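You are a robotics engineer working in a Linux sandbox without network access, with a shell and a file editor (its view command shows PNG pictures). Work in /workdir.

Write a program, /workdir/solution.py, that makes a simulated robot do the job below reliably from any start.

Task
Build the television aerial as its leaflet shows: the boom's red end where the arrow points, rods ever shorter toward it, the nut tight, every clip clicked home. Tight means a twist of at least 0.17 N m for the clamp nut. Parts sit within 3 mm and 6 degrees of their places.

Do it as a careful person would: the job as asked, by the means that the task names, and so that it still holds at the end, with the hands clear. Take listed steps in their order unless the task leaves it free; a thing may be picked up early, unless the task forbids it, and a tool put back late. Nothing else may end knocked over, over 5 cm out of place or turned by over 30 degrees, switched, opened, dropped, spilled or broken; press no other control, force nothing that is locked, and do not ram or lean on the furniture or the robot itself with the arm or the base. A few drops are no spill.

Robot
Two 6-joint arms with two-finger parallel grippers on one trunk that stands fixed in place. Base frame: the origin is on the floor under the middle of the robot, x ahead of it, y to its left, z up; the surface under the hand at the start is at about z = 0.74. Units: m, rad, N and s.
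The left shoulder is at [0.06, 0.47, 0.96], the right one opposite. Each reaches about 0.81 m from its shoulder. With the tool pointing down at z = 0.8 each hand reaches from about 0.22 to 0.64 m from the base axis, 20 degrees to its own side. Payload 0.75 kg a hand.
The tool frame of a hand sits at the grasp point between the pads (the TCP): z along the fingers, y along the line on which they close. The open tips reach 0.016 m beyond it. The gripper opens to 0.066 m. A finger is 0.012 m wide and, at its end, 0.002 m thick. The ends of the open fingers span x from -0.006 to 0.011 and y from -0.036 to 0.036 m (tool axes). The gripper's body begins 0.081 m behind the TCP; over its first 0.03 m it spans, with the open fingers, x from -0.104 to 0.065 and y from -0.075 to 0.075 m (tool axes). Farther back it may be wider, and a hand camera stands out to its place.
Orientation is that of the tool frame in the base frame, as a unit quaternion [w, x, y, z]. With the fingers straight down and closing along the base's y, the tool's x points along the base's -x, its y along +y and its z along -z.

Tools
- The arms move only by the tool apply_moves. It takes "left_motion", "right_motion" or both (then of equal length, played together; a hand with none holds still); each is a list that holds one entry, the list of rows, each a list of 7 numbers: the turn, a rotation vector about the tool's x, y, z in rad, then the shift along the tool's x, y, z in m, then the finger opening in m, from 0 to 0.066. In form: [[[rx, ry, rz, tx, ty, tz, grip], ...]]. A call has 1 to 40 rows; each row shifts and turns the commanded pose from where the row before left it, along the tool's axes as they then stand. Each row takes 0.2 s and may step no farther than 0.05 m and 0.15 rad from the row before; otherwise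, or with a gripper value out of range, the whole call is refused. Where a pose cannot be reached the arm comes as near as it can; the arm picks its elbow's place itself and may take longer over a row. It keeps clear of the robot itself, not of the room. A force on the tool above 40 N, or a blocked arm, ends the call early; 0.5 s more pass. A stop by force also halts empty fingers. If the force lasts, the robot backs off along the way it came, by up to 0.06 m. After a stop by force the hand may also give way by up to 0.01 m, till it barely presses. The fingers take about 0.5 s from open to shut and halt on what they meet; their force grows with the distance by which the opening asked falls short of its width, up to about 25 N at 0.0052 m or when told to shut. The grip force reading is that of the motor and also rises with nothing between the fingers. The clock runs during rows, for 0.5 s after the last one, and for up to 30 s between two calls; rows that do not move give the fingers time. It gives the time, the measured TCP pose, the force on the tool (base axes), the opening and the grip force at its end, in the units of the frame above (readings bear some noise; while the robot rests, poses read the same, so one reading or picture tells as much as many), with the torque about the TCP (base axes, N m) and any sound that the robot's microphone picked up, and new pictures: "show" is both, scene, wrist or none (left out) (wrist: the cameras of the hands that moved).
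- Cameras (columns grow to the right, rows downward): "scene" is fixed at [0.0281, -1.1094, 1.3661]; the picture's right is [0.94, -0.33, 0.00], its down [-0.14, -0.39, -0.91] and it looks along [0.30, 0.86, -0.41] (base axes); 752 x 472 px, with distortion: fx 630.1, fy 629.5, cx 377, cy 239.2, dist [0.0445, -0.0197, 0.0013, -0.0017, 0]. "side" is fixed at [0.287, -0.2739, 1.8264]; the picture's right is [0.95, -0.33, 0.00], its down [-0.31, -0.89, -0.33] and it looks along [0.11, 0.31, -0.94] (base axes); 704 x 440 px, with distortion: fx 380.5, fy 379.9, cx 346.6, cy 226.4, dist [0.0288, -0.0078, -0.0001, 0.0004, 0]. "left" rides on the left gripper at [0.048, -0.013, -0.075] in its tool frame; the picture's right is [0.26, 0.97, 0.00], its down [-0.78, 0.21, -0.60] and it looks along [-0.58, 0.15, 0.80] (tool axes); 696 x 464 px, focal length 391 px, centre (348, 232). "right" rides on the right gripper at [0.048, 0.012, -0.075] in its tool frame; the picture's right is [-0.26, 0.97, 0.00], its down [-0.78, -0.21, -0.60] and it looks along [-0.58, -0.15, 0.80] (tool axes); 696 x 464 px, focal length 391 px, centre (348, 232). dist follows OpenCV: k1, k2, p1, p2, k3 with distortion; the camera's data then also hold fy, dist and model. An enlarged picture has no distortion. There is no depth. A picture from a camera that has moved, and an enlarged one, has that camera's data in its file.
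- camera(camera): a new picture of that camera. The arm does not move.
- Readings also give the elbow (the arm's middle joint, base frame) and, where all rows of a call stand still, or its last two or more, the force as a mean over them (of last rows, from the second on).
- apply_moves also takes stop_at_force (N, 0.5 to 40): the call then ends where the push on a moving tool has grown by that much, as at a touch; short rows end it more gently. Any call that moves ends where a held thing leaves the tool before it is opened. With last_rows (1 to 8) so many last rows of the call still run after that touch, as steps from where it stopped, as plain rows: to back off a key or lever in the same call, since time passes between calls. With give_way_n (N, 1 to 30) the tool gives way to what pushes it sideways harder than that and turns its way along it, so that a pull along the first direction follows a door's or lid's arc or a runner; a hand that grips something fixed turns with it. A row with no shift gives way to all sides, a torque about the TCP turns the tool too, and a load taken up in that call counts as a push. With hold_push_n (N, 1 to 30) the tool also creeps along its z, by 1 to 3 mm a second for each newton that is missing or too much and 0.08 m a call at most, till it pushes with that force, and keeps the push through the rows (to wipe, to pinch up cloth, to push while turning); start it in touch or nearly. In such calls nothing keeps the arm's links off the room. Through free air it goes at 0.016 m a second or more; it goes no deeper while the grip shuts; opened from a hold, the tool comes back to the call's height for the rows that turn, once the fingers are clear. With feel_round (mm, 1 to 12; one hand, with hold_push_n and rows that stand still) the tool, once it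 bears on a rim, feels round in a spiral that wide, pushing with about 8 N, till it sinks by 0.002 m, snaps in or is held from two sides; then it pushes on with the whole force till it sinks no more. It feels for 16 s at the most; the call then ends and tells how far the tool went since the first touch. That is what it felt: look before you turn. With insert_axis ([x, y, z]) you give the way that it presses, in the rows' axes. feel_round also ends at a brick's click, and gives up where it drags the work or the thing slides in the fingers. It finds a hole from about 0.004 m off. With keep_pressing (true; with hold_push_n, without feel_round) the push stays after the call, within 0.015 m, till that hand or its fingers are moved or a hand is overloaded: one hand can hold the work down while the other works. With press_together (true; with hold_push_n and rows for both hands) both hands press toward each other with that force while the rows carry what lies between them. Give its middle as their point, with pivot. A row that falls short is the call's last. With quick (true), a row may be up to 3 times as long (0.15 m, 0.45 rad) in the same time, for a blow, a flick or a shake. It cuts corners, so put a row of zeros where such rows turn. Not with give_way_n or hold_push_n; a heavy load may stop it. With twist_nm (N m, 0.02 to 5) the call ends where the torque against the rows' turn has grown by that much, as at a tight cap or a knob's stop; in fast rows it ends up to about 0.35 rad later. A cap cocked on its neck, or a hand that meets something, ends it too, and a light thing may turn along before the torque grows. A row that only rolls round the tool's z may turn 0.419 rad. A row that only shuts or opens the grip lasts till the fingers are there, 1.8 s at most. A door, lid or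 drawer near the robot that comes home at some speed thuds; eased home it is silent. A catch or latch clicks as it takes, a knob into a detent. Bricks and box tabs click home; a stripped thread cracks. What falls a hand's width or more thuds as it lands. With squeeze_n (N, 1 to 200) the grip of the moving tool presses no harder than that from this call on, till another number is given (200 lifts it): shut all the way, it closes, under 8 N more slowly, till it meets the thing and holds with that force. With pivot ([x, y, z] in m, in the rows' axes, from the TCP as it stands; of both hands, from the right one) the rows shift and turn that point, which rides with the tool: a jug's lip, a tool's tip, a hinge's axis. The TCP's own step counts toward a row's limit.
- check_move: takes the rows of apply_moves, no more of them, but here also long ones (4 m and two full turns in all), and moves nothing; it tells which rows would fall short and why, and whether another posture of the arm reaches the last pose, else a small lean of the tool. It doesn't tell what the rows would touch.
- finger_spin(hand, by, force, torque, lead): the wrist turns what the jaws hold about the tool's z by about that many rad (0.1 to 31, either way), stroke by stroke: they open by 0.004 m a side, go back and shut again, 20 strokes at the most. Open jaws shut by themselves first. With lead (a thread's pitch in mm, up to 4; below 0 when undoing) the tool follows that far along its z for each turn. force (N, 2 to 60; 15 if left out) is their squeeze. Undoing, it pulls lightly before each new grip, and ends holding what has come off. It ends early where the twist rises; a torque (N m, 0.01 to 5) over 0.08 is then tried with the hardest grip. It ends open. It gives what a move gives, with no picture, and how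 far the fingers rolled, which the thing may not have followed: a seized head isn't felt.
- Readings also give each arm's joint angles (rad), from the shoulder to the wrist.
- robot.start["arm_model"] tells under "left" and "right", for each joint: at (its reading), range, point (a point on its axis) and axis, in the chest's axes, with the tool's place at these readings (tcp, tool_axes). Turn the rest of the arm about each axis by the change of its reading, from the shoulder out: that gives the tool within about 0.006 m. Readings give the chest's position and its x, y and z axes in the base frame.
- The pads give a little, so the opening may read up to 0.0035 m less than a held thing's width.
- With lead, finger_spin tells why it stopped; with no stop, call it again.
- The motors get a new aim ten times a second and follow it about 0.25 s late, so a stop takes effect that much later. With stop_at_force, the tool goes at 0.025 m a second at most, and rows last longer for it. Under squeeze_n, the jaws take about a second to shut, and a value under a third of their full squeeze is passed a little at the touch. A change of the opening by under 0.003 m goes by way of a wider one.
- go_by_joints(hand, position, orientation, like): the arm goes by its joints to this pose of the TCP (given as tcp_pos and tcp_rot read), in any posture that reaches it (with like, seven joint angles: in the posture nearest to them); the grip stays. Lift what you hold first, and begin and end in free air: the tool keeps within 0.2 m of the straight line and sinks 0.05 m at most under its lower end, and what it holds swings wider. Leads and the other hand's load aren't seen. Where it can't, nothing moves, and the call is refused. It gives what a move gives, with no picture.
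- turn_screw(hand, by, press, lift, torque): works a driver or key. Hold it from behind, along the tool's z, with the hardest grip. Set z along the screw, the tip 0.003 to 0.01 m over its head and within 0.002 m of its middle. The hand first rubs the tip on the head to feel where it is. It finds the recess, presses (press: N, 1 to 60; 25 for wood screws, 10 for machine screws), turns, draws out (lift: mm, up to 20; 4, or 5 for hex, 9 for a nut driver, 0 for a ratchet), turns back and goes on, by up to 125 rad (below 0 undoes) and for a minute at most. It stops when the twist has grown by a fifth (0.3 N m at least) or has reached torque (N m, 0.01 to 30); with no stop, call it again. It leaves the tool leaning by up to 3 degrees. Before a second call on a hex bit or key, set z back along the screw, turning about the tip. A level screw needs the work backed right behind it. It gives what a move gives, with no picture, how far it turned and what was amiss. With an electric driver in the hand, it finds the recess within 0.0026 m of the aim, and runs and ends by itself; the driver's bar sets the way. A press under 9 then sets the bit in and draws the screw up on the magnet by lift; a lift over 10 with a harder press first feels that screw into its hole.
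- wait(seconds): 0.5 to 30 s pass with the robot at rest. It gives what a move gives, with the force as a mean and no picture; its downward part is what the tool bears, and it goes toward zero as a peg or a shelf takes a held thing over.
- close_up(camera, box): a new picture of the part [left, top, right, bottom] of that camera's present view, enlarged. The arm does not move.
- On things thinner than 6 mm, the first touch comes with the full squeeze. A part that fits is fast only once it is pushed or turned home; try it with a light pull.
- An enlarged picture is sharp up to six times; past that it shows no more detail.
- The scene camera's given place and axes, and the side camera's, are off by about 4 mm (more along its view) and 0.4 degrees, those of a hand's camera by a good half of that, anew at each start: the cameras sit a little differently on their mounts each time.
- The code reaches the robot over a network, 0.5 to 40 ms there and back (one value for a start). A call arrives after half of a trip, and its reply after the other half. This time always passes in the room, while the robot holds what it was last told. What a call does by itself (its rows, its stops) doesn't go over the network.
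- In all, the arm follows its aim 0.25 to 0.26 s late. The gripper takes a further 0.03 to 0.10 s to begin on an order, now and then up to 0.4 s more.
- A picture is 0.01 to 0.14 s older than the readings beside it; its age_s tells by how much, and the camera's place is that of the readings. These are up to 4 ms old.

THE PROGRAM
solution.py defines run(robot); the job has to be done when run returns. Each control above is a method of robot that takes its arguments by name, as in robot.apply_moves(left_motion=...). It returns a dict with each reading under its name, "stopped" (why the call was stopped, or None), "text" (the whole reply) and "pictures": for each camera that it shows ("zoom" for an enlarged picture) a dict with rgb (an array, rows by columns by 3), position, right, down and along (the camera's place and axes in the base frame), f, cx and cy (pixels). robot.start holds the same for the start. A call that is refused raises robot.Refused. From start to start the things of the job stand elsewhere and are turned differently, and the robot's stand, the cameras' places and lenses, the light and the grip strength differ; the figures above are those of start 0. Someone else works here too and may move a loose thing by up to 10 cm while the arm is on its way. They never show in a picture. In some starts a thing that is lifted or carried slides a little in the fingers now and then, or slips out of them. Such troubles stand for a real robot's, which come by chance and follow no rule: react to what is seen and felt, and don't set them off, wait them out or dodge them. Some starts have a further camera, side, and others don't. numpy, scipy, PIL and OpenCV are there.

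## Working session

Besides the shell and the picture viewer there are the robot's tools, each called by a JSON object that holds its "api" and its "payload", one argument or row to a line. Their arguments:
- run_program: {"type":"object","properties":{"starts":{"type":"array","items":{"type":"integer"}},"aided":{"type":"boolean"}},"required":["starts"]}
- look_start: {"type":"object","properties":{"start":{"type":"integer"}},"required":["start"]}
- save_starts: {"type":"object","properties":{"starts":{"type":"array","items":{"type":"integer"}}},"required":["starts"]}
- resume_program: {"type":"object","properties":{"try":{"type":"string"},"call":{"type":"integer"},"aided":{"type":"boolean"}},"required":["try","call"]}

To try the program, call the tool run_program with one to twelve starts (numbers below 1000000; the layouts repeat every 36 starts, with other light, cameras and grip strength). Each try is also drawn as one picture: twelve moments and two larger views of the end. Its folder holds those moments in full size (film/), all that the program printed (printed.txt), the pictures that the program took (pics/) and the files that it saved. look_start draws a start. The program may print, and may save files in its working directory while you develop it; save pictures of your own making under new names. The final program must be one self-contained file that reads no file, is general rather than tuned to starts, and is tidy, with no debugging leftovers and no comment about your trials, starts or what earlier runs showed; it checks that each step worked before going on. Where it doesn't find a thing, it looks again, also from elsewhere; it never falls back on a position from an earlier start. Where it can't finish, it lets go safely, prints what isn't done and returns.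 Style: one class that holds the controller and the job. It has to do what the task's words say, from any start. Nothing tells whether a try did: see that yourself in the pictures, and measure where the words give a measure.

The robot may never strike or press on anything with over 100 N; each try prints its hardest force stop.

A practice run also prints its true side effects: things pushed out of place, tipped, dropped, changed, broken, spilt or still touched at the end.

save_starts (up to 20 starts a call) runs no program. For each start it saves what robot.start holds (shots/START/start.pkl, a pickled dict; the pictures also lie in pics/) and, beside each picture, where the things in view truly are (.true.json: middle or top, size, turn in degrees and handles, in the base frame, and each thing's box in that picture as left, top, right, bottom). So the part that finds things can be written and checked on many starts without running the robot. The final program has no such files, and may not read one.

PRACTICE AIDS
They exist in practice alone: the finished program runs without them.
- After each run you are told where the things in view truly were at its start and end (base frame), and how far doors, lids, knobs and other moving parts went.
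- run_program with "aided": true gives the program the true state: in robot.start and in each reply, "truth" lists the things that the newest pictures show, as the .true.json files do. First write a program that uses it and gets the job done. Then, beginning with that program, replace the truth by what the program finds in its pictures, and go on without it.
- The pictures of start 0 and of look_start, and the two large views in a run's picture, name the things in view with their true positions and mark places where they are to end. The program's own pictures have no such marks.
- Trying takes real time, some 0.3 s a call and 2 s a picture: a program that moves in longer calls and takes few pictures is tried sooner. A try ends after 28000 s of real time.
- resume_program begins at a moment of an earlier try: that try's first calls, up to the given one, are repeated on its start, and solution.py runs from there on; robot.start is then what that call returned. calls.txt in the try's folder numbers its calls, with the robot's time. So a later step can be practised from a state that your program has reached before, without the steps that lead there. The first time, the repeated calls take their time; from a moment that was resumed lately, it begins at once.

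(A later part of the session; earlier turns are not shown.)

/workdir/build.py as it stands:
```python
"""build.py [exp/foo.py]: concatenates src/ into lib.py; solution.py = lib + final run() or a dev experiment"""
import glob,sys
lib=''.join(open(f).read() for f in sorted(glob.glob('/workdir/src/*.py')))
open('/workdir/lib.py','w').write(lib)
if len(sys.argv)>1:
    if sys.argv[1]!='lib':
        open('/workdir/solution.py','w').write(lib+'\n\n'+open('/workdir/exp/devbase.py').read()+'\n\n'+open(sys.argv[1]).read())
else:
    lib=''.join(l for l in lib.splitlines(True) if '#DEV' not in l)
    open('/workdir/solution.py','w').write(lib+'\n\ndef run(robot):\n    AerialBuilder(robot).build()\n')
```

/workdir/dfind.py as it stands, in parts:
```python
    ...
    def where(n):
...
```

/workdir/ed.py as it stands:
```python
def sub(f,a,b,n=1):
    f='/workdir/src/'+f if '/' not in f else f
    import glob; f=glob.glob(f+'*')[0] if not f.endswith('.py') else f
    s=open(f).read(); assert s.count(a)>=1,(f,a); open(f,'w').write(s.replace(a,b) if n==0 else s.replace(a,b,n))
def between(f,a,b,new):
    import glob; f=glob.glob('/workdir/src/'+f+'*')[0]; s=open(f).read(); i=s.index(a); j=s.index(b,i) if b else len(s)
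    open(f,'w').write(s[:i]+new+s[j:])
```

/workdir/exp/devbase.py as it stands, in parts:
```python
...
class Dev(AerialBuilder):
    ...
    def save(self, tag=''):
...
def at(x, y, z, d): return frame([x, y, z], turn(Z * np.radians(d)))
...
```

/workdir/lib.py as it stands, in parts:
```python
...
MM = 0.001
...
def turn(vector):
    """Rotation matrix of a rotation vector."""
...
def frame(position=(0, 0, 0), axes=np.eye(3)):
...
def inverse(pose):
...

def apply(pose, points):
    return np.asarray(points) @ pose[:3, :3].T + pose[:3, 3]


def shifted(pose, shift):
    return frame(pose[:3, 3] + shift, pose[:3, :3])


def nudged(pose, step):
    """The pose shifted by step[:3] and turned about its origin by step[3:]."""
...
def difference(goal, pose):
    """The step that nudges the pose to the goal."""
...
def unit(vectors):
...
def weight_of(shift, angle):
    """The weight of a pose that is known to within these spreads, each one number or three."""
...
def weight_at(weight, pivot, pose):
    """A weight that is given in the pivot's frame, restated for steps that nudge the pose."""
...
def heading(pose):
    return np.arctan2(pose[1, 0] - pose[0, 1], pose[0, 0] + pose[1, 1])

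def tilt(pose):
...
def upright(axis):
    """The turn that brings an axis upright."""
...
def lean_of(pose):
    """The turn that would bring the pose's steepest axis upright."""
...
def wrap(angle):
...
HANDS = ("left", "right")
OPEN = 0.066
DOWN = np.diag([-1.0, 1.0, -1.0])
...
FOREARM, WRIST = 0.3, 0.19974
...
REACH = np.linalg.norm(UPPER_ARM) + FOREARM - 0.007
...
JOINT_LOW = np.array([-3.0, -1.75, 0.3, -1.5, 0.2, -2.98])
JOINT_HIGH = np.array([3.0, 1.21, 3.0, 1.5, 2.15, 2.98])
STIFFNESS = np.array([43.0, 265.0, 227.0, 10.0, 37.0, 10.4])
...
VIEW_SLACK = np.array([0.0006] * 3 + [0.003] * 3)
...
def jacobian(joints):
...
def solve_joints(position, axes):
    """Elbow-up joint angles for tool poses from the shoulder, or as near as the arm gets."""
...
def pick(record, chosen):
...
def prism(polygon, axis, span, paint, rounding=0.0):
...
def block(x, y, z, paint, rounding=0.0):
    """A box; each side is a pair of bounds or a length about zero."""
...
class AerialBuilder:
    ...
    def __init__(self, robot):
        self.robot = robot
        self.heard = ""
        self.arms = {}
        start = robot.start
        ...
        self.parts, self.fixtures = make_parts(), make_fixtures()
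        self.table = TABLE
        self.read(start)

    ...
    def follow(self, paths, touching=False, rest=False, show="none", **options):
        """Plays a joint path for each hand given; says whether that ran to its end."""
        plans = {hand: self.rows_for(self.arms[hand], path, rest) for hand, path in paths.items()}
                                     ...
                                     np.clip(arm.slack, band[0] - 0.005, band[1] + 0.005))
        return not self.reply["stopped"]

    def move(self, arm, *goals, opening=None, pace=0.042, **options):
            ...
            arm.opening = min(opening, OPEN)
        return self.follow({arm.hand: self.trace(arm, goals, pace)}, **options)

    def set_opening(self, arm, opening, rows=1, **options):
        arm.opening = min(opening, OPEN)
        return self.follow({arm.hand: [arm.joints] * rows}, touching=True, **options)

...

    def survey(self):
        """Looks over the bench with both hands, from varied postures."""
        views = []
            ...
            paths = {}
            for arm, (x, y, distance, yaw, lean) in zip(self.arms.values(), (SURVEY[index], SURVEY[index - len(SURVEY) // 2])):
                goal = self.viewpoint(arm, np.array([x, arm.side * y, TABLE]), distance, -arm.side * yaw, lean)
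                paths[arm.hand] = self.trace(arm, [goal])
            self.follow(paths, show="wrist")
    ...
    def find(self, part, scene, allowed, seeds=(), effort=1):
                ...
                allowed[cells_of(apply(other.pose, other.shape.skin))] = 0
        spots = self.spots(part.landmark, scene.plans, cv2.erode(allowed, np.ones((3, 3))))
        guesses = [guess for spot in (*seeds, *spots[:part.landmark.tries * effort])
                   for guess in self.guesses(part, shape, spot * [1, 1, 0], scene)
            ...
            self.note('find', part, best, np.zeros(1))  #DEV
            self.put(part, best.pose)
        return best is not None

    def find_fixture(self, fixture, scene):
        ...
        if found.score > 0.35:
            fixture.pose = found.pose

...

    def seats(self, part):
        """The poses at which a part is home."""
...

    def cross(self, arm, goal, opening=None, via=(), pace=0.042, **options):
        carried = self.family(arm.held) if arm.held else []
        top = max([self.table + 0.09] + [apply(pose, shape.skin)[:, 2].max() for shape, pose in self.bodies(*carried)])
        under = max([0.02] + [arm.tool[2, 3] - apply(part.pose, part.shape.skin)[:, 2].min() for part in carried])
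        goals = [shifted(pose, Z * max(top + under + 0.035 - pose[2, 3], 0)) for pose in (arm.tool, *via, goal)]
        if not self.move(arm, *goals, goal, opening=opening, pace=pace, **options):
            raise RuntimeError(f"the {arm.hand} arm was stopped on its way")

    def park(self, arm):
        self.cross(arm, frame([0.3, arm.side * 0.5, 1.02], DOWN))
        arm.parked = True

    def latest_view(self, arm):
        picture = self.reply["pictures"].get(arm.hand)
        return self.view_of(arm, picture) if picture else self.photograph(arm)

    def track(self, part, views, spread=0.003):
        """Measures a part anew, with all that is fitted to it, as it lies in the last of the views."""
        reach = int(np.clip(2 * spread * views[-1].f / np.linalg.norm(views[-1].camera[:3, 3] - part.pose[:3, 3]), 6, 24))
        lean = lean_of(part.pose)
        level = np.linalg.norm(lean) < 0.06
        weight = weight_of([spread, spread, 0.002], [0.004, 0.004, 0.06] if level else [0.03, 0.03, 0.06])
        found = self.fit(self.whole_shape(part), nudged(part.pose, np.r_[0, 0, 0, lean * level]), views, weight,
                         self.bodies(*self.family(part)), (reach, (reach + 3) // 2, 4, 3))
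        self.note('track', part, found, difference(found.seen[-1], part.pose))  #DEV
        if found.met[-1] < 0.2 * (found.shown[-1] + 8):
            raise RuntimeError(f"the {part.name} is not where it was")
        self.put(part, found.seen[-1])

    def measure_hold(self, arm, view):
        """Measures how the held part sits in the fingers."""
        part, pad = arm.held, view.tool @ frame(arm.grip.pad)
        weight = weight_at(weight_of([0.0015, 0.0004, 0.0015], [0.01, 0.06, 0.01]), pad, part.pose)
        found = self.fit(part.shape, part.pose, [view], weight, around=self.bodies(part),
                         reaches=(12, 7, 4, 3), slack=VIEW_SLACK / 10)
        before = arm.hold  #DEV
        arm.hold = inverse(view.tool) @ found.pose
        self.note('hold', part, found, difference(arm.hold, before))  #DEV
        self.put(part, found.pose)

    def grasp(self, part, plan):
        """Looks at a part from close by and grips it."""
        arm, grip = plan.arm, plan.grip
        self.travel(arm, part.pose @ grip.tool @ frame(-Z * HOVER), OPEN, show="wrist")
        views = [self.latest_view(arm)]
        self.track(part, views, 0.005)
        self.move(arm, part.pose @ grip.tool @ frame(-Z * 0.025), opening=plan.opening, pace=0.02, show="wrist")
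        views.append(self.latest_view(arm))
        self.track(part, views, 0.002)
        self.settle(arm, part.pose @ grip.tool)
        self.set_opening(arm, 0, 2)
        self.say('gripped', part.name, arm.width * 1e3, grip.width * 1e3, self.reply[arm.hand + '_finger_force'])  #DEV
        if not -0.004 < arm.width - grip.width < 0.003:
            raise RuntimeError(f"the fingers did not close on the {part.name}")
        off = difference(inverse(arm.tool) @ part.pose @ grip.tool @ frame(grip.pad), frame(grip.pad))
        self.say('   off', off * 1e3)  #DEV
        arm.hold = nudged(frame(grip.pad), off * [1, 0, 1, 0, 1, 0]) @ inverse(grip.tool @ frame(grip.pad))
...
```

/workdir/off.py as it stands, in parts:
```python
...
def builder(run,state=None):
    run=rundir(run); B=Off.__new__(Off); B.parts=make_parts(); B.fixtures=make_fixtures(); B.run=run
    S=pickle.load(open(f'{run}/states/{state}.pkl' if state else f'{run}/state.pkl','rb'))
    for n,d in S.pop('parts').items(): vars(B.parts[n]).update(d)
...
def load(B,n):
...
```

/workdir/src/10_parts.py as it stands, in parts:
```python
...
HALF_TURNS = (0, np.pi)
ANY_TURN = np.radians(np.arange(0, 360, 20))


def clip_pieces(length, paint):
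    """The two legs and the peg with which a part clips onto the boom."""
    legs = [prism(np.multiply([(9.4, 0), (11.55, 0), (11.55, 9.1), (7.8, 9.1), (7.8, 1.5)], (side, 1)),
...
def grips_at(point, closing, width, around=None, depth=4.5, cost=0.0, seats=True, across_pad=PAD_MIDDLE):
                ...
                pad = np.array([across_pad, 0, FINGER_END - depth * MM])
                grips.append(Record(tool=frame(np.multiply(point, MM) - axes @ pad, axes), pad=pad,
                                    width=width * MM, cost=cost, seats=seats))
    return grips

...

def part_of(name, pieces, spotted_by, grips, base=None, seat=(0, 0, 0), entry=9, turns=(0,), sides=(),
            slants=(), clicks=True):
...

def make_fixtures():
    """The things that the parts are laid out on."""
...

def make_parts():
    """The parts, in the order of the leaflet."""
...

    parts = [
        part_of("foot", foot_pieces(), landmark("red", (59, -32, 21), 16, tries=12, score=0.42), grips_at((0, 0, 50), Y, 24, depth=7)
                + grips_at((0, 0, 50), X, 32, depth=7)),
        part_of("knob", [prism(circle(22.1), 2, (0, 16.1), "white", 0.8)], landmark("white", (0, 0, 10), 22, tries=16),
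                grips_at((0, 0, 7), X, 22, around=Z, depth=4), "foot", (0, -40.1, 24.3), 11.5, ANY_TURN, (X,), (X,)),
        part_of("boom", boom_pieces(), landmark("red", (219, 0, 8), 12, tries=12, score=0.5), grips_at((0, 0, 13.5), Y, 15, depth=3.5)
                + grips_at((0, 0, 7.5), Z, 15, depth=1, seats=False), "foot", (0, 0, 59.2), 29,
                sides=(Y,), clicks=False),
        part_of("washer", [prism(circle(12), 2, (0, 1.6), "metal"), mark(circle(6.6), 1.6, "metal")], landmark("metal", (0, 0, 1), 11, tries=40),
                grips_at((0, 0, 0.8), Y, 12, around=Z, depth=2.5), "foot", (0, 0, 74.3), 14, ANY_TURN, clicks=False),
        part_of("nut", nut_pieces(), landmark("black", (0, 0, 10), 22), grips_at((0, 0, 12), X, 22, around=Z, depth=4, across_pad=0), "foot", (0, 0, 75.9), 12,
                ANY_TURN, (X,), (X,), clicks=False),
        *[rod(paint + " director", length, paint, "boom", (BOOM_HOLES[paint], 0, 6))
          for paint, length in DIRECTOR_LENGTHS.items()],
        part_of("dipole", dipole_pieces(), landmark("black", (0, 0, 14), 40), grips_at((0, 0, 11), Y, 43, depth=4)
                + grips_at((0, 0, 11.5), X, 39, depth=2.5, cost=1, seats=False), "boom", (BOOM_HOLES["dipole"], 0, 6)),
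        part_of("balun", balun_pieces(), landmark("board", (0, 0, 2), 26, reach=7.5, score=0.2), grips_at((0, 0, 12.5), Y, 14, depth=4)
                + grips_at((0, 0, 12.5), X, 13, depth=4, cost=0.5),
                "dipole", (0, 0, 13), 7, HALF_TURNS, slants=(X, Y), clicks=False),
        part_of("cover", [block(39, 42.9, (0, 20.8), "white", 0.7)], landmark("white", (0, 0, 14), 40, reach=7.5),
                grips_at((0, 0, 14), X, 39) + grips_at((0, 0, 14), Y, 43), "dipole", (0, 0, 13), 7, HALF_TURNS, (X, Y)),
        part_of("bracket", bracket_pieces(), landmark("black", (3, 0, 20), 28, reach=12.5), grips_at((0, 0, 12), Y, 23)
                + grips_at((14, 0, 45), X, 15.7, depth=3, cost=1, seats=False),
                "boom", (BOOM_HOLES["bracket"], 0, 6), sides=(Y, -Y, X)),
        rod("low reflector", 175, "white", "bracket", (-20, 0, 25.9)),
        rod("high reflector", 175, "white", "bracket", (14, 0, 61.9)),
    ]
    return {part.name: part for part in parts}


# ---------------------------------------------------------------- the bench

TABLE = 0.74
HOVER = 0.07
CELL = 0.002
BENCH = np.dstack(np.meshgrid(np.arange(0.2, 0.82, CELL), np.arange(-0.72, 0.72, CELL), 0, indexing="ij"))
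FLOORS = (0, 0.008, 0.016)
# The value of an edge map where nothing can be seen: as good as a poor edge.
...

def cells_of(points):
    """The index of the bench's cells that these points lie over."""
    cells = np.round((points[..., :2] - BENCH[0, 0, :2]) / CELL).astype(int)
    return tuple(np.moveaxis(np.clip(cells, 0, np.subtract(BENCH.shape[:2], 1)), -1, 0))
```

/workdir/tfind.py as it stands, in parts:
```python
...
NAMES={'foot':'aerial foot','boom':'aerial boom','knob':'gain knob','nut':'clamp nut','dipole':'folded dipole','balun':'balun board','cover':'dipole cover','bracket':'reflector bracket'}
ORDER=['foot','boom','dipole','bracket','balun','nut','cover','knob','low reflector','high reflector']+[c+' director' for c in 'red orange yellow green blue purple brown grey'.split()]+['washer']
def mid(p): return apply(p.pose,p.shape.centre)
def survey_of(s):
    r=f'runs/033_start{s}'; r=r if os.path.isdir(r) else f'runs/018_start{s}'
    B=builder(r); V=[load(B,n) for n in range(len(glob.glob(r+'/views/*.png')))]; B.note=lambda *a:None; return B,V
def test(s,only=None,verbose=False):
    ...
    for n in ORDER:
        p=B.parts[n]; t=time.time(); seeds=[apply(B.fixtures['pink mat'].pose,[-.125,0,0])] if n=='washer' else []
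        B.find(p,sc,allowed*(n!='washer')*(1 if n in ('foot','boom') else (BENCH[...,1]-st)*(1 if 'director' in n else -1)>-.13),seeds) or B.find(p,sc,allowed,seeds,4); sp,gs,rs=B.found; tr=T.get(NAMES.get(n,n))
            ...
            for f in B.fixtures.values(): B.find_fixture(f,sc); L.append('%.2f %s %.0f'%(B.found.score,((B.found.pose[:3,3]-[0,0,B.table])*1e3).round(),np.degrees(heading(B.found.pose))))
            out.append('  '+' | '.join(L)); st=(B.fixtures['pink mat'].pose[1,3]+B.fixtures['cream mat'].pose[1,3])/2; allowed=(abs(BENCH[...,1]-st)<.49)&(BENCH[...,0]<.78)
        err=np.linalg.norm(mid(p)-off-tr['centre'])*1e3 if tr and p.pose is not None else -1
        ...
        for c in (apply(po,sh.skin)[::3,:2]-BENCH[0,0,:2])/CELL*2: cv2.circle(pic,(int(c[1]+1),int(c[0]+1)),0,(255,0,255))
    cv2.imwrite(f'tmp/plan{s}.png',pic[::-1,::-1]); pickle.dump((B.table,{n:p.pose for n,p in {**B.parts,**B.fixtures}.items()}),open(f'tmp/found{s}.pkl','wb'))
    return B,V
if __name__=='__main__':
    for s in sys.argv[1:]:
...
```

```bash
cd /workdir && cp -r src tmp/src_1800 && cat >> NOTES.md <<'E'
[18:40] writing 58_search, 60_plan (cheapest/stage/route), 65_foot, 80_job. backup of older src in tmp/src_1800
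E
python3 - <<'E'
from ed import *
# ---- parts
sub('10','''                grips.append(Record(tool=frame(np.multiply(point, MM) - axes @ pad, axes), pad=pad,
                                    width=width * MM, cost=cost, seats=seats))
''','''                grips += [Record(hand=hand, tool=frame(np.multiply(point, MM) - axes @ pad, axes), pad=pad,
                                 width=width * MM, cost=cost, seats=seats) for hand in range(len(HANDS))]
''')
between('10','def part_of(','def make_fixtures','''def part_of(name, pieces, spotted_by, grips, base=None, seat=(0, 0, 0), entry=6.5, turns=(0,), sides=(),
            slants=(), clicks=True, push=6, tips=TIPS):
    """A part: how it looks and is held, where it sits on its base, and how far it slides in to get there.

    The turns about z are those that leave it the same. The sides and slants are other ways in which it can lie,
    and the tips are tilts from which it falls upright. It is pressed home with no more than the push."""
    grips = Record(**{field: np.array([vars(grip)[field] for grip in grips]) for field in vars(grips[0])})
    return Record(name=name, pieces=pieces, shape=shape_of(*pieces), landmark=spotted_by, grips=grips, base=base,
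                  seat=frame(np.multiply(seat, MM)), entry=entry * MM, turns=turns, sides=sides,
                  slants=[unit(Z + 0.55 * way) for way in slants], clicks=clicks, push=push, tips=tips,
                  pose=None, fitting=None, lost=False, spoiled=[], mirages=[])


''')
sub('10','''ANY_TURN = np.radians(np.arange(0, 360, 20))
''','''ANY_TURN = np.radians(np.arange(0, 360, 20))
TIPS = [axis * angle for axis in (X, -X, Y, -Y) for angle in (0.11, 0.22)]
# The nut slides down its stud until it is this far over the washer; from there on it is screwed.
THREAD, PITCH = 0.0065, 0.001
''')
between('10','    parts = [\n','    return {part.name: part for part in parts}','''    parts = [
        part_of("foot", foot_pieces(), landmark("red", (59, -32, 21), 16, tries=12, score=0.42),
                grips_at((0, 0, 50), Y, 24, depth=7) + grips_at((0, 0, 50), X, 32, depth=7)),
        part_of("knob", [prism(circle(22.1), 2, (0, 16.1), "white", 0.8)],
                landmark("white", (0, 0, 10), 22, tries=16, score=0.5), grips_at((0, 0, 7), Y, 22, around=Z, depth=4),
                "foot", (0, -40.1, 24.3), 11.5, ANY_TURN, (X,), (X,), push=14),
        part_of("boom", boom_pieces(), landmark("red", (219, 0, 8), 12, tries=12, score=0.5),
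                grips_at((0, 0, 13.5), Y, 15, depth=3.5) + grips_at((0, 0, 7.5), Z, 15, depth=1, seats=False),
                "foot", (0, 0, 59.2), 29, sides=(Y,), clicks=False, tips=(0.66 * X, -0.66 * X)),
        part_of("washer", [prism(circle(12), 2, (0, 1.6), "metal"), mark(circle(6.6), 1.6, "metal")],
                landmark("metal", (0, 0, 1), 11, tries=40), grips_at((0, 0, 0.8), Y, 12, around=Z, depth=2.5),
                "foot", (0, 0, 74.3), 14, ANY_TURN, clicks=False, push=0),
        part_of("nut", nut_pieces(), landmark("black", (0, 0, 10), 22, score=0.45),
                grips_at((0, 0, 12), Y, 22, around=Z, depth=4),
                "foot", (0, 0, 75.9 + THREAD / MM), 5.5, ANY_TURN, (X,), (X,), clicks=False),
        *[rod(paint + " director", length, paint, "boom", (BOOM_HOLES[paint], 0, 6))
          for paint, length in DIRECTOR_LENGTHS.items()],
        part_of("dipole", dipole_pieces(), landmark("black", (0, 0, 14), 40, score=0.4),
                grips_at((0, 0, 11), Y, 43, depth=4) + grips_at((0, 0, 11.5), X, 39, depth=2.5, cost=1, seats=False),
                "boom", (BOOM_HOLES["dipole"], 0, 6)),
        part_of("balun", balun_pieces(), landmark("board", (0, 0, 2), 26, reach=7.5, score=0.2),
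                grips_at((0, 0, 12.5), Y, 14, depth=4) + grips_at((0, 0, 12.5), X, 13, depth=4, cost=0.5),
                "dipole", (0, 0, 13), 7, HALF_TURNS, slants=(X, Y), clicks=False),
        part_of("cover", [block(39, 42.9, (0, 20.8), "white", 0.7)],
                landmark("white", (0, 0, 14), 40, reach=7.5, score=0.5),
                grips_at((0, 0, 14), X, 39) + grips_at((0, 0, 14), Y, 43), "dipole", (0, 0, 13), 7, HALF_TURNS, (X, Y)),
        part_of("bracket", bracket_pieces(), landmark("black", (3, 0, 20), 28, reach=12.5, score=0.4),
                grips_at((0, 0, 12), Y, 23) + grips_at((14, 0, 45), X, 15.7, depth=3, cost=1, seats=False),
                "boom", (BOOM_HOLES["bracket"], 0, 6), sides=(Y, -Y, X)),
        rod("low reflector", 175, "white", "bracket", (-20, 0, 25.9)),
        rod("high reflector", 175, "white", "bracket", (14, 0, 61.9)),
    ]
''')
sub('10','''

def cells_of(points):''','''
# Where the leaflet and the neighbour's instruments may stand, with y from the middle of this job's place.
SURROUNDINGS = shape_of(prism([(665, 0), (900, 0), (900, 260), (770, 260)], 1, (-250, 250), "white"),
                        block((550, 800), (510, 800), (0, 120), "white"))


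def cells_of(points):''')
sub('10','''def make_parts():''','''def make_parts():''')
open('src/10_parts.py','a').write('''

def spread_over(xs, ys, yaws):
    """Level poses at all these places and headings."""
    turned = [turn(Z * yaw) for yaw in yaws]
    return np.array([frame((x, y, 0), axes) for x in xs for y in ys for axes in turned])


def glide(start, goals, count=9):
    """For each goal, level poses along the straight way to it."""
    shares = np.linspace(0, 1, count)[:, None]
    turns = wrap(heading(goals) - heading(start))[:, None, None] * shares * Z
    poses = np.tile(start, (len(goals), count, 1, 1))
    poses[..., :3, :3] = Rotation.from_rotvec(turns.reshape(-1, 3)).as_matrix().reshape(-1, count, 3, 3) @ start[:3, :3]
    poses[..., :2, 3] += shares * (goals[:, None, :2, 3] - start[:2, 3])
    return poses


def widened(cells, margin):
    """A map of the bench in which each cell has the greatest value within a margin."""
    size = 2 * round(margin / CELL) + 1
    return cv2.dilate(np.float32(cells), cv2.getStructuringElement(cv2.MORPH_ELLIPSE, (size, size)))
''')
sub('00','np.arctan2(pose[1, 0] - pose[0, 1], pose[0, 0] + pose[1, 1])','np.arctan2(pose[..., 1, 0] - pose[..., 0, 1], pose[..., 0, 0] + pose[..., 1, 1])')
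sub('00','''def apply(pose, points):
    return np.asarray(points) @ pose[:3, :3].T + pose[:3, 3]
''','''def apply(pose, points):
    return np.asarray(points) @ pose[:3, :3].T + pose[:3, 3]


def apply_each(poses, points):
    return points @ np.swapaxes(poses[..., :3, :3], -1, -2) + poses[..., None, :3, 3]
''')
open('src/08_gripper.py','a').write('''

def lowest_of_hand(tools, openings):
    """The heights of the lowest points of the fingers and of the palm, at each of these tool poses."""
    ups, heights = tools[..., 2, :3], tools[..., 2, 3]
    lower = np.stack([ups[..., 0], -np.abs(ups[..., 1]), ups[..., 2]], -1)
    fingers = (lower @ np.vstack(FINGERS[1].corners[:2]).T).min(-1) + lower[..., 1] * openings / 2
    return heights + fingers, heights + (ups @ np.vstack(PALM.corners).T).min(-1)
''')
sub('30','''        self.table = TABLE
''','''        self.table, self.station = TABLE, 0.0
''')
# ---- motion: stops raise
sub('40','''        """Plays a joint path for each hand given; says whether that ran to its end."""''','''        """Plays a joint path for each hand given."""''')
sub('40','''        return not self.reply["stopped"]
''','''        if self.reply["stopped"] and "twist_nm" not in options:
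            raise RuntimeError(f"the arm was stopped: {self.reply['stopped']}")
''')
sub('40','        return self.follow({arm.hand: self.trace','        self.follow({arm.hand: self.trace')
sub('40','        return self.follow({arm.hand: [arm.joints] * rows}','        self.follow({arm.hand: [arm.joints] * rows}')
sub('50','''    def survey(self):
        """Looks over the bench with both hands, from varied postures."""''','''    def survey(self, farther=0.0, turned=0.0):
        """Looks over the bench with both hands, from varied postures."""''')
sub('50','''            for arm, (x, y, distance, yaw, lean) in zip(self.arms.values(), (SURVEY[index], SURVEY[index - len(SURVEY) // 2])):
                goal = self.viewpoint(arm, np.array([x, arm.side * y, TABLE]), distance, -arm.side * yaw, lean)
''','''            stations = SURVEY[index], SURVEY[index - len(SURVEY) // 2]
            for arm, (x, y, distance, yaw, lean) in zip(self.arms.values(), stations):
                target = np.array([x, arm.side * y, TABLE])
                goal = self.viewpoint(arm, target, distance + farther, -arm.side * (yaw + turned), lean)
''')
sub('57','''        spots = self.spots(part.landmark, scene.plans, cv2.erode(allowed, np.ones((3, 3))))
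''','''        for mirage in part.mirages:
            allowed[np.linalg.norm((BENCH - mirage)[..., :2], axis=2) < 0.02] = 0
        spots = self.spots(part.landmark, scene.plans, cv2.erode(allowed, np.ones((3, 3))))
''')
sub('57','''            self.put(part, best.pose)
        return best''','''            self.put(part, best.pose)
            part.lost = False
        return best''')
sub('57','''            fixture.pose = found.pose''','''            fixture.pose = frame([*found.pose[:2, 3], self.table], turn(Z * heading(found.pose)))''')
E
cat > src/58_search.py <<'E'

    def zone(self):
        """The cells of the bench that belong to this job, up to the leaflet."""
        x, y = BENCH[..., 0], np.abs(BENCH[..., 1] - self.station)
        return (y < 0.49) & (x < np.where(y < 0.23, 0.68, 0.78))

    def find_bench(self, scene):
        """Finds the foot, and with it the height of the bench, and the fixtures; says whether all are there."""
        foot, fixtures = self.parts["foot"], self.fixtures
        if foot.pose is None and not any(self.find(foot, scene, self.zone(), effort=effort) for effort in (1, 4)):
            return False
        self.table = foot.pose[2, 3]
        for fixture in fixtures.values():
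            if fixture.pose is None:
                self.find_fixture(fixture, scene)
        if any(fixture.pose is None for fixture in fixtures.values()):
            return False
        self.station = (fixtures["pink mat"].pose[1, 3] + fixtures["cream mat"].pose[1, 3]) / 2
        return True

    def find_parts(self, scene):
        """Looks for each part that is missing: first on its own side of the bench, then all over."""
        bar = apply(self.fixtures["pink mat"].pose, [-0.125, 0, 0])
        missing = [part for part in self.parts.values() if part.pose is None]
        for part in sorted(missing, key=lambda part: (part.landmark.on_rod, -part.shape.radius)):
            side = 0 if part.name == "boom" else 1 if "director" in part.name else -1
            usual = self.zone() & (side * (BENCH[..., 1] - self.station) > -0.13) & (part.name != "washer")
            if not self.find(part, scene, usual, [bar] * (part.name == "washer")):
                self.find(part, scene, self.zone(), effort=4)

    def look_over(self):
        """Calibrates the arms and finds everything, looking again from elsewhere for what is missing."""
        views = self.survey()
        self.calibrate(views)
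        for turned in (0.7, -0.5, None):
            scene = self.scene_of(views)
            if self.find_bench(scene):
                self.find_parts(scene)
                if turned is None or all(part.pose is not None for part in self.parts.values()):
                    return
            if turned is not None:
                views = self.survey(0.0, turned)
        raise RuntimeError("the foot, the mats and the cradle are not all to be seen")

    def look_around(self, point, ways):
        """Views of the places around a point, with the hand that is nearer to it."""
        arm = min(self.arms.values(), key=lambda arm: np.linalg.norm(arm.shoulder - point))
        facing, views = np.arctan2(*(point - arm.shoulder)[1::-1]), []
        for ahead, aside, yaw, lean in ways:
            target = (point + turn(Z * facing) @ [ahead, aside, 0]) * [1, 1, 0] + Z * self.table
            goal = self.viewpoint(arm, target, 0.27, facing + yaw, lean)
            goal = shifted(goal, Z * max(self.top() + 0.05 - goal[2, 3], 0))
            self.travel(arm, goal, OPEN, show="wrist")
            views.append(self.latest_view(arm))
        return views

    def search(self, part):
        """Looks for a part around where it was last, then over the whole bench."""
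        floors = FLOORS if part.name != "foot" else FLOORS[:1]
        if part.pose is not None:
            last = apply(part.pose, part.landmark.point)
            near = np.linalg.norm((BENCH - last)[..., :2], axis=2) < 0.13 + part.shape.radius
            views = self.look_around(last, CLOSE_LOOKS)
            if self.find(part, self.scene_of(views, floors), near & self.zone(), [last], effort=2):
                return
            part.mirages.append(last)
        for turned in (0.3, -0.5):
            for arm in self.arms.values():
                self.park(arm)
            scene = self.scene_of(self.survey(max(self.top() - self.table - 0.08, 0), turned), floors)
            if self.find(part, scene, self.zone(), effort=4):
                return
            part.mirages.clear()
        raise RuntimeError(f"the {part.name} is nowhere to be seen")
E
python3 - <<'E'
from ed import *
sub('10','''# Where the leaflet''','''# Looks around a spot: how far beyond and beside it, and the yaw and lean of the tool.
CLOSE_LOOKS = ((0, 0, 0, -0.3), (0, 0.06, 0.8, -0.2), (0.05, 0, 0, 0.1), (0, -0.06, -0.8, -0.2), (-0.06, 0, 0.3, -0.5))
# Where the leaflet''')
between('60','    def seats(self, part):',None,'''    def top(self, *without):
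        """The height of the highest thing on the bench, but for these."""
        return max([self.table + 0.09] + [apply(pose, shape.skin)[:, 2].max() for shape, pose in self.bodies(*without)])

    def relief(self, bodies):
        """The height of these bodies over each cell of the bench."""
        heights = np.zeros(BENCH.shape[:2], np.float32)
        solids = [apply(pose, corners) for shape, pose in bodies for corners in shape.corners]
        for corners in sorted(solids, key=lambda corners: corners[:, 2].max()):
            outline = cv2.convexHull(np.int32(np.column_stack(cells_of(corners)[::-1])))
            cv2.fillConvexPoly(heights, outline, max(corners[:, 2].max() - self.table, MM))
        return heights

    def home(self, part, site):
        """The pose of a part in the finished aerial, with the foot at a site."""
        if part.base is None:
            return site
        return self.home(self.parts[part.base], site) @ (part.seat if part.fitting is None else part.fitting)

    def seats(self, part, site):
        """All the poses at which a part is home."""
        return np.array([self.home(part, site) @ frame(axes=turn(Z * angle)) for angle in part.turns])

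    def hand_gap(self, tool, opening, bodies):
        """The least distance of the hand from these bodies, up to a limit."""
        hand, gap = [*self.fingers(tool, opening), (PALM, tool)], 0.012
        for shape, pose in hand:
            for body in bodies:
                apart = np.linalg.norm(apply(pose, shape.centre) - apply(body[1], body[0].centre))
                if apart < shape.radius + body[0].radius:
                    gap = gap_between((shape, pose), body, gap)
        return gap

    def way_in(self, tool, opening, bodies):
        """The least distance of the hand from these bodies and from the bench, as it comes in to a pose."""
        fingers, palm = lowest_of_hand(tool, opening)
        gap = min(fingers + GRAZE - self.table, palm - self.table)
        for back, width in ((0, opening), (0.012, opening), (0.03, opening), (HOVER, OPEN)):
            if gap > 0:
                gap = min(gap, self.hand_gap(tool @ frame(-Z * back), width, bodies))
        return gap

    # -------------------------------------------------------------- planning

    def strain(self, poses, grips):
        """How awkward it is to hold a part at each pose with each grip; infinite where that cannot be done."""
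        arms, tools = list(self.arms.values()), poses[..., None, :, :] @ grips.tool
        positions = tools[..., :3, 3] - np.array([arm.shoulder for arm in arms])[grips.hand]
        spare = REACH - np.linalg.norm(positions - tools[..., :3, 2] * WRIST + 0.03 * Z, axis=-1)
        lean, costs = np.pi - tilt(tools), np.full(tools.shape[:-2], np.inf)
        chosen = np.nonzero((spare > 0.008) & (lean < 1.25))
        if len(chosen[0]):
            zeros = np.array([arm.calibration[:6] for arm in arms])[grips.hand[chosen[-1]]]
            joints = wrap(solve_joints(positions[chosen], tools[chosen][:, :3, :3]) - zeros)
            room = np.minimum(joints - JOINT_LOW, JOINT_HIGH - joints).min(1)
            fingers, palm = lowest_of_hand(tools[chosen], grips.width[chosen[-1]] + 0.006)
            cost = (lean[chosen] / 0.45) ** 2 + 2 * np.exp(-spare[chosen] / 0.02) + 3 * np.exp(-np.abs(room) / 0.07)
            costs[chosen] = np.where((room > 0.04) & (np.minimum(fingers + GRAZE, palm) > self.table), cost, np.inf)
        return costs

    @staticmethod
    def cheap_grips(grips, costs, count=None):
        """The cheapest of these grips that have a finite cost, with that cost."""
        order = np.argsort(costs)[:count]
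        return pick(Record(**{**vars(grips), "cost": costs}), order[np.isfinite(costs[order])])

    def pickups(self, part):
        """The grips with which the arms can reach a part where it is. Those that have failed cost more."""
        grips = part.grips
        costs = grips.cost + self.strain(part.pose, grips)
        for grip in part.spoiled:
            costs += 1.5 * (grips.hand == grip.hand) * (np.abs(grips.tool - grip.tool).max((1, 2)) < 0.3)
        return self.cheap_grips(grips, costs)

    @staticmethod
    def crowding(gap):
        return 3 * np.exp(-gap / 0.002) if gap > 0 else np.inf

    def approach(self, part, grip, others):
        """What the lack of room costs when a part is gripped where it is, and the best opening to come in with."""
        tool = part.pose @ grip.tool
        if min(self.hand_gap(tool, grip.width + 0.004, [(part.shape, part.pose)]),
               self.hand_gap(tool, grip.width - 0.002, others)) < 0:
            return np.inf, OPEN
        cost, spare = min((self.crowding(self.way_in(tool, grip.width + spare, others)) + cost, spare)
                          for spare, cost in ((0.018, 0), (0.012, 0.3), (0.007, 1)))
        gap = self.hand_gap(tool, OPEN, [(SURROUNDINGS, frame([0, self.station, self.table]))])
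        return cost + 300 * max(0.01 - gap, 0), grip.width + spare

    def cheapest(self, part, grips, goals, costs, further=None):
        """The best grip and goal for which the hand is clear at both ends, given their other costs, if any.

        What a goal costs beyond that may be told by a function of its number."""
        others, best, openings, beyond = self.bodies(*self.family(part)), None, {}, {}
        for count in range(300 if costs.size else 0):
            row, column = np.unravel_index(costs.argmin(), costs.shape)
            if costs[row, column] + 0.3 + 0.02 * count >= (best.cost if best else np.inf):
                break
            grip = pick(grips, column)
            if column not in openings:
                cost, openings[column] = self.approach(part, grip, others)
                costs[:, column] += cost
                continue
            cost = self.crowding(self.way_in(goals[row] @ grip.tool, grip.width + 0.006, others))
            if further and row not in beyond and cost < np.inf:
                beyond[row] = further(row)
                costs[row] += beyond[row]
            cost, costs[row, column] = cost + costs[row, column], np.inf
            if cost < (best.cost if best else np.inf):
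                best = Record(cost=cost, arm=self.arms[HANDS[grip.hand]], grip=grip, opening=openings[column],
                              goal=goals[row], rest=None, number=row)
        return best

    def plan(self, part, seats):
        """The best way to take a part straight to one of its seats, if any."""
        grips = self.pickups(part)
        grips = pick(grips, grips.seats)
        return self.cheapest(part, grips, seats, grips.cost + 2 * self.strain(seats, grips))

    @staticmethod
    def standing(part, axes, tip=np.zeros(3)):
        """The pose of a part that stands at the origin with these axes, or is tipped from there over an edge."""
        points = part.shape.skin @ axes.T
        edge = points[(points @ turn(tip)[2]).argmin()]
        return frame(edge * [1, 1, 0] - turn(tip) @ edge, turn(tip) @ axes)

    def places(self, part, rest, keep_out):
        """Free spots with a level floor for a part at rest, and a cost for how hemmed in each is."""
        points = apply(rest, part.shape.skin[::len(part.shape.skin) // 150 + 1])
        if part.name == "boom":
            spots = self.fixtures["cradle"].pose @ spread_over([0], np.arange(-3, 4) * 0.025, (-np.pi / 2, np.pi / 2))
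            spots[:, 2, 3] += FLOORS[-1]
        else:
            spots = self.fixtures["cradle"].pose @ spread_over(
                np.arange(-3, 14) * 0.025, np.arange(-18, 19) * 0.025, np.radians(np.arange(0, 360, 30)))
            floor = self.relief([(fixture.shape, fixture.pose) for fixture in self.fixtures.values()])
            cells, base = cells_of(apply_each(spots, points)), points[:, 2] < 0.003
            high, low = widened(floor, 0.01)[cells], -widened(-floor, 0.01)[cells]
            level = high[:, base].max(1)
            spots[:, 2, 3] += level
            spots = spots[(low[:, base].min(1) > level - MM) & ((high - points[:, 2]).max(1) < level + MM)]
        taken = self.relief(self.bodies(*self.family(part), *self.fixtures.values())) + keep_out
        taken += (BENCH[..., 0] < 0.25) | (BENCH[..., 0] > 0.635) | (np.abs(BENCH[..., 1] - self.station) > 0.46)
        room = cv2.distanceTransform(np.uint8(taken == 0), cv2.DIST_L2, 5) * CELL
        gaps = room[cells_of(apply_each(spots, points))].min(1)
        spots, gaps = spots[gaps > 0.008], gaps[gaps > 0.008]
        return spots, 2 * np.exp(-gaps / 0.012) + 2 * np.exp(-room[cells_of(spots[:, :3, 3])] / 0.025)

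    def prospects(self, part, poses, seats, bodies):
        """A hopeful guess at what it costs to bring a part from each of these poses to its seat."""
        grips = pick(part.grips, part.grips.seats)
        costs = grips.cost + 2 * self.strain(seats, grips)
        for column in np.argsort(costs.min(0))[:80]:
            tool, width = seats[costs[:, column].argmin()] @ grips.tool[column], grips.width[column]
            costs[:, column] += self.crowding(self.way_in(tool, width + 0.006, bodies)) - 100
        grips = self.cheap_grips(grips, np.where(costs.min(0) < 0, costs.min(0) + 100, np.inf), 24)
        direct = (grips.cost + self.strain(poses, grips)).min(1, initial=np.inf)
        return np.minimum(direct, self.detour(poses, seats))

    @staticmethod
    def detour(poses, seats):
        """A guess at the cost of a part that will have to be set down once more on its way."""
        return 22 + 10 * tilt(poses) + 30 * np.linalg.norm(poses[..., :2, 3] - seats[0, :2, 3], axis=-1)

    def stage(self, part, seats, keep_out=None):
        """The best way to set a part down where it can be taken to its seat from, or out of some cells, if any."""
        start, grips, plans = part.pose, self.pickups(part), []
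        lying = turn(lean_of(start)) @ start[:3, :3]
        others = self.bodies(*self.family(part)) if keep_out is None else []

        def further(row):
            self.put(part, rests[row])
            onward = self.plan(part, seats)
            self.put(part, start)
            return min(onward.cost if onward else np.inf, self.detour(rests[row], seats)) - hopes[row]

        for axes in (np.eye(3), lying)[:1 + (lying[2, 2] < 0.5)]:
            rest = self.standing(part, axes)
            spots, crowded = self.places(part, rest, 0 if keep_out is None else keep_out)
            if not len(spots):
                continue
            rests = spots @ rest
            hopes = self.prospects(part, rests, seats, others)
            for tip in [np.zeros(3), *(part.tips if axes[2, 2] > lying[2, 2] + 0.5 else ())]:
                held = self.standing(part, axes, tip)
                lean = np.pi - tilt(held @ grips.tool)
                fingers, palm = lowest_of_hand(held @ grips.tool, grips.width + 0.006)
                usable = (lean < 1.25) & (np.minimum(fingers + GRAZE, palm) > self.table - spots[:, 2, 3].max())
                some = pick(grips, np.argsort(np.where(usable, grips.cost + (lean / 0.45) ** 2, np.inf))[:min(usable.sum(), 60)])
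                costs = some.cost + self.strain(spots @ held, some) + (hopes + crowded + 50 * tip @ tip)[:, None]
                if costs.min(initial=np.inf) < min([plan.cost for plan in plans], default=np.inf):
                    plan = self.cheapest(part, some, spots @ held, costs, further if keep_out is None else None)
                    if plan:
                        plan.rest = rests[plan.number]
                        plans.append(plan)
        return min(plans, key=lambda plan: plan.cost, default=None)

    def level(self, part):
        """Makes a part's height agree with the floor that it lies on."""
        height = apply(part.pose, part.shape.skin)[:, 2].min() - self.table
        excess = min((height - floor for floor in FLOORS), key=abs)
        self.put(part, shifted(part.pose, -Z * excess * (abs(excess) < 0.005)))

    def route(self, part):
        """The next step on a part's way: to its seat if that is easy enough, else to a better place on the bench."""
        self.level(part)
        seats = self.seats(part, self.parts["foot"].pose)
        direct = self.plan(part, seats)
        if direct and direct.cost < 12:
            return direct
        staged = self.stage(part, seats)
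        if direct and not (staged and staged.cost + 6 < direct.cost):
            return direct
        if not staged:
            raise RuntimeError(f"no arm can get at the {part.name}")
        return staged
''')
sub('10','''HOVER = 0.07
''','''HOVER = 0.07
# How far the fingertips may be planned to reach below the bench, which they then graze.
GRAZE = 0.002
''')
E
cat > src/65_foot.py <<'E'

    # ------------------------------------------------------- placing the foot

    def foot_gaps(self, poses, thing):
        """How far the foot's plate is from a thing, at each of these level poses."""
        points = apply(thing.pose, thing.shape.skin[::len(thing.shape.skin) // 200 + 1])
        places = poses[..., 0, 3] + 1j * poses[..., 1, 3]
        local = np.complex64(points[:, 0] + 1j * points[:, 1] - places[..., None])
        local *= np.exp(-1j * heading(poses))[..., None]
        length, width, _ = self.parts["foot"].shape.high
        return np.maximum(np.abs(local.real) - length, np.abs(local.imag) - width).min(-1)

    def in_the_way(self, paths, thing, margin):
        """Whether the foot closes in on a thing along each of these paths."""
        gaps = self.foot_gaps(paths, thing)
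        return gaps.min(-1) < np.minimum(margin, gaps[..., 0] - 0.002)

    def site(self):
        """Where to build: the arrow to the left, and as far left as the right hand still gets over knob and nut."""
        poses = spread_over(np.arange(0.38, 0.54, 0.005), np.arange(-0.16, 0.02, 0.005), np.radians((80, 85, 90, 95)))
        poses[:, 2, 3] = self.table
        spans = np.linalg.norm((poses @ self.parts["knob"].seat)[:, :2, 3] - self.arms["right"].shoulder[:2], axis=1)
        costs = (np.maximum(spans - 0.55, 0) / 0.015) ** 2 - 30 * poses[:, 1, 3] + 20 * poses[:, 0, 3]
        for fixture in self.fixtures.values():
            costs += 1000 * np.maximum(0.014 - self.foot_gaps(poses, fixture), 0)
        return poses[costs.argmin()]

    def next_leg(self, site, stuck):
        """The best slide of the foot to its site, or to a pose from which that is easier to get to, if any."""
        foot = self.parts["foot"]
        goals = spread_over(np.arange(0.42, 0.57, 0.02), np.arange(-0.15, 0.16, 0.03) + self.station / 2,
                            [*np.radians(np.arange(0, 360, 15)), heading(foot.pose), heading(site)])
        goals = np.concatenate([[site], goals])
        goals[:, 2, 3] = foot.pose[2, 3]
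        for thing in (*self.fixtures.values(), *stuck):
            goals = goals[~self.in_the_way(glide(foot.pose, goals), thing, 0.008)]
        paths = glide(foot.pose, goals)
        yaws = np.abs(wrap(heading(goals) - heading(site)))
        distances = np.linalg.norm(goals[:, :2, 3] - site[:2, 3], axis=1)
        spun = np.stack([goals @ frame(axes=turn(Z * angle)) for angle in np.radians(range(0, 180, 30))], 1)
        hemmed = np.any([self.foot_gaps(spun, fixture).min(1) < 0.008 for fixture in self.fixtures.values()], 0)
        costs = np.where(yaws + distances > 1e-6, 12 + 8 * yaws + 40 * distances + 10 * hemmed * (yaws > 0.3), 0)
        for part in self.parts.values():
            if part.base and part.pose is not None and part.fitting is None:
                costs += 2 * self.in_the_way(paths, part, 0.01)
        grips = self.pickups(foot)
        return self.cheapest(foot, grips, goals, grips.cost + self.strain(paths[:, 1:], grips).max(1) + costs[:, None])

    def foot_step(self):
        """The next step in bringing the foot to its site and clearing that: a part and its plan, or none when done."""
        foot, site, stuck = self.parts["foot"], self.site(), []
        loose = [part for part in self.parts.values() if part.base and part.pose is not None and part.fitting is None]
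        aerial = widened(self.relief([(part.shape, self.home(part, site)) for part in self.parts.values()]), 0.03) > 0
        miss = difference(site, foot.pose)
        there = np.hypot(*miss[:2]) < 0.012 and abs(miss[5]) < 0.12
        while True:
            leg = None if there else self.next_leg(site, stuck)
            if not (leg or there):
                raise RuntimeError("the foot cannot be drawn to where the arms can build on it")
            path = glide(foot.pose, (leg.goal if leg else foot.pose)[None])[0]
            swept = widened(self.relief([(foot.shape, pose) for pose in (*path, *glide(path[-1], site[None])[0])]), 0.01)
            for part in loose:
                blocks = leg and self.in_the_way(path, part, 0.01)
                if blocks or (part.base != "foot" and aerial[cells_of(apply(part.pose, part.shape.centre))]):
                    self.level(part)
                    plan = self.stage(part, self.seats(part, site), swept + aerial * (part.base != "foot"))
                    if plan:
                        return part, plan
                    if blocks:
                        stuck.append(part)
                        break
            else:
                return (foot, leg) if leg else None
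E
python3 - <<'E'
from ed import *
between('70','    def cross(','    def park(','''    def cross(self, arm, goal, opening=None, via=(), pace=0.042, **options):
        carried = self.family(arm.held) if arm.held else []
        points = np.vstack([np.zeros(3), *[apply(inverse(arm.tool) @ part.pose, part.shape.skin) for part in carried]])
        last = self.joints_for(arm, goal)
        tools = np.array([self.tool_pose(arm, joints) for joints in np.linspace(arm.joints, last, 9)])
        lowest = np.min([*lowest_of_hand(tools, OPEN), apply_each(tools, points)[..., 2].min(1)], 0)
        height = self.top(*carried) + (tools[:, 2, 3] - lowest).max() + 0.03
        goals = [shifted(pose, Z * max(height - pose[2, 3], 0)) for pose in (arm.tool, *via, goal)]
        self.move(arm, *goals, goal, opening=opening, pace=pace, **options)

    def carry(self, arm, goal):
        """Carries the held part to a pose. The boom is swung round over the middle of the bench."""
        tool, via = goal @ inverse(arm.hold), []
        if arm.held.name == "boom" and abs(wrap(heading(goal @ inverse(arm.held.pose)))) > 0.6:
            via = [shifted(pose, X * (0.42 - pose[0, 3])) for pose in (arm.tool, tool)]
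        self.travel(arm, tool, via=via, pace=0.03)

''')
between('70','    def track(',None,'''    def track(self, part, views, spread=0.003):
        """Measures a part anew, with all that is fitted to it, as it lies in the last of the views."""
        distance = np.linalg.norm(views[-1].camera[:3, 3] - part.pose[:3, 3])
        reach, lean = int(np.clip(2 * spread * views[-1].f / distance, 6, 24)), lean_of(part.pose)
        level = np.linalg.norm(lean) < 0.06
        weight = self.lying_weight(part, part.pose, [spread, spread, 0.002], 0.004 if level else 0.03, 0.06)
        found = self.fit(self.whole_shape(part), nudged(part.pose, np.r_[0, 0, 0, lean * level]), views, weight,
                         self.bodies(*self.family(part)), (reach, (reach + 3) // 2, 4, 3))
        self.note('track', part, found, difference(found.seen[-1], part.pose))  #DEV
        if found.met[-1] < 0.8 * part.landmark.score * (found.shown[-1] + 8):
            part.lost = True
            raise RuntimeError(f"the {part.name} is not where it was")
        self.put(part, found.seen[-1])

    def measure_hold(self, arm, view):
        """Measures how the held part sits in the fingers, looking farther afield if it seems to have slid."""
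        part, pad = arm.held, view.tool @ frame(arm.grip.pad)
        if arm.width < arm.grip.width - 0.005:
            raise RuntimeError(f"the {part.name} has slipped out of the fingers")

        def fit_from(x, z, angle):
            pose = pad @ frame((x, 0, z), turn(Y * angle)) @ inverse(pad) @ part.pose
            weight = weight_at(weight_of([0.0015, 0.0004, 0.0015], [0.01, 0.06, 0.01]), pad, pose)
            return self.fit(part.shape, pose, [view], weight, self.bodies(part), (12, 7, 4, 3), VIEW_SLACK / 10)

        found = fit_from(0, 0, 0)
        if found.score < max(part.landmark.score, 0.8 * arm.clarity):
            self.note('poor hold', part, found, np.zeros(1))  #DEV
            slid = max((fit_from(x, z, angle) for x in (-0.004, 0, 0.004) for z in (0, 0.004)
                        for angle in (-0.25, 0, 0.25)), key=lambda found: found.score)
            found = slid if slid.score > 1.15 * found.score else found
        before = arm.hold  #DEV
        self.note('hold', part, found, difference(inverse(view.tool) @ found.pose, before))  #DEV
        if found.score < 0.7 * part.landmark.score:
            raise RuntimeError(f"the {part.name} is not in the fingers as it should be")
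        arm.hold, arm.clarity = inverse(view.tool) @ found.pose, found.score
        self.put(part, found.pose)

    def grasp(self, part, plan):
        """Looks at a part from close by and grips it."""
        arm, grip = plan.arm, plan.grip
        self.travel(arm, part.pose @ grip.tool @ frame(-Z * HOVER), OPEN, show="wrist")
        views = [self.latest_view(arm)]
        self.track(part, views, 0.005)
        self.move(arm, part.pose @ grip.tool @ frame(-Z * 0.025), opening=plan.opening, pace=0.02, show="wrist")
        views.append(self.latest_view(arm))
        self.track(part, views, 0.002)
        part.spoiled.append(grip)
        self.settle(arm, part.pose @ grip.tool)
        self.set_opening(arm, 0, 2)
        self.say('gripped', part.name, arm.width * 1e3, grip.width * 1e3, self.reply[arm.hand + '_finger_force'])  #DEV
        if not -0.004 < arm.width - grip.width < 0.003:
            self.release(arm, max(plan.opening - arm.width, 0.008))
            part.lost = True
            raise RuntimeError(f"the fingers did not close on the {part.name}")
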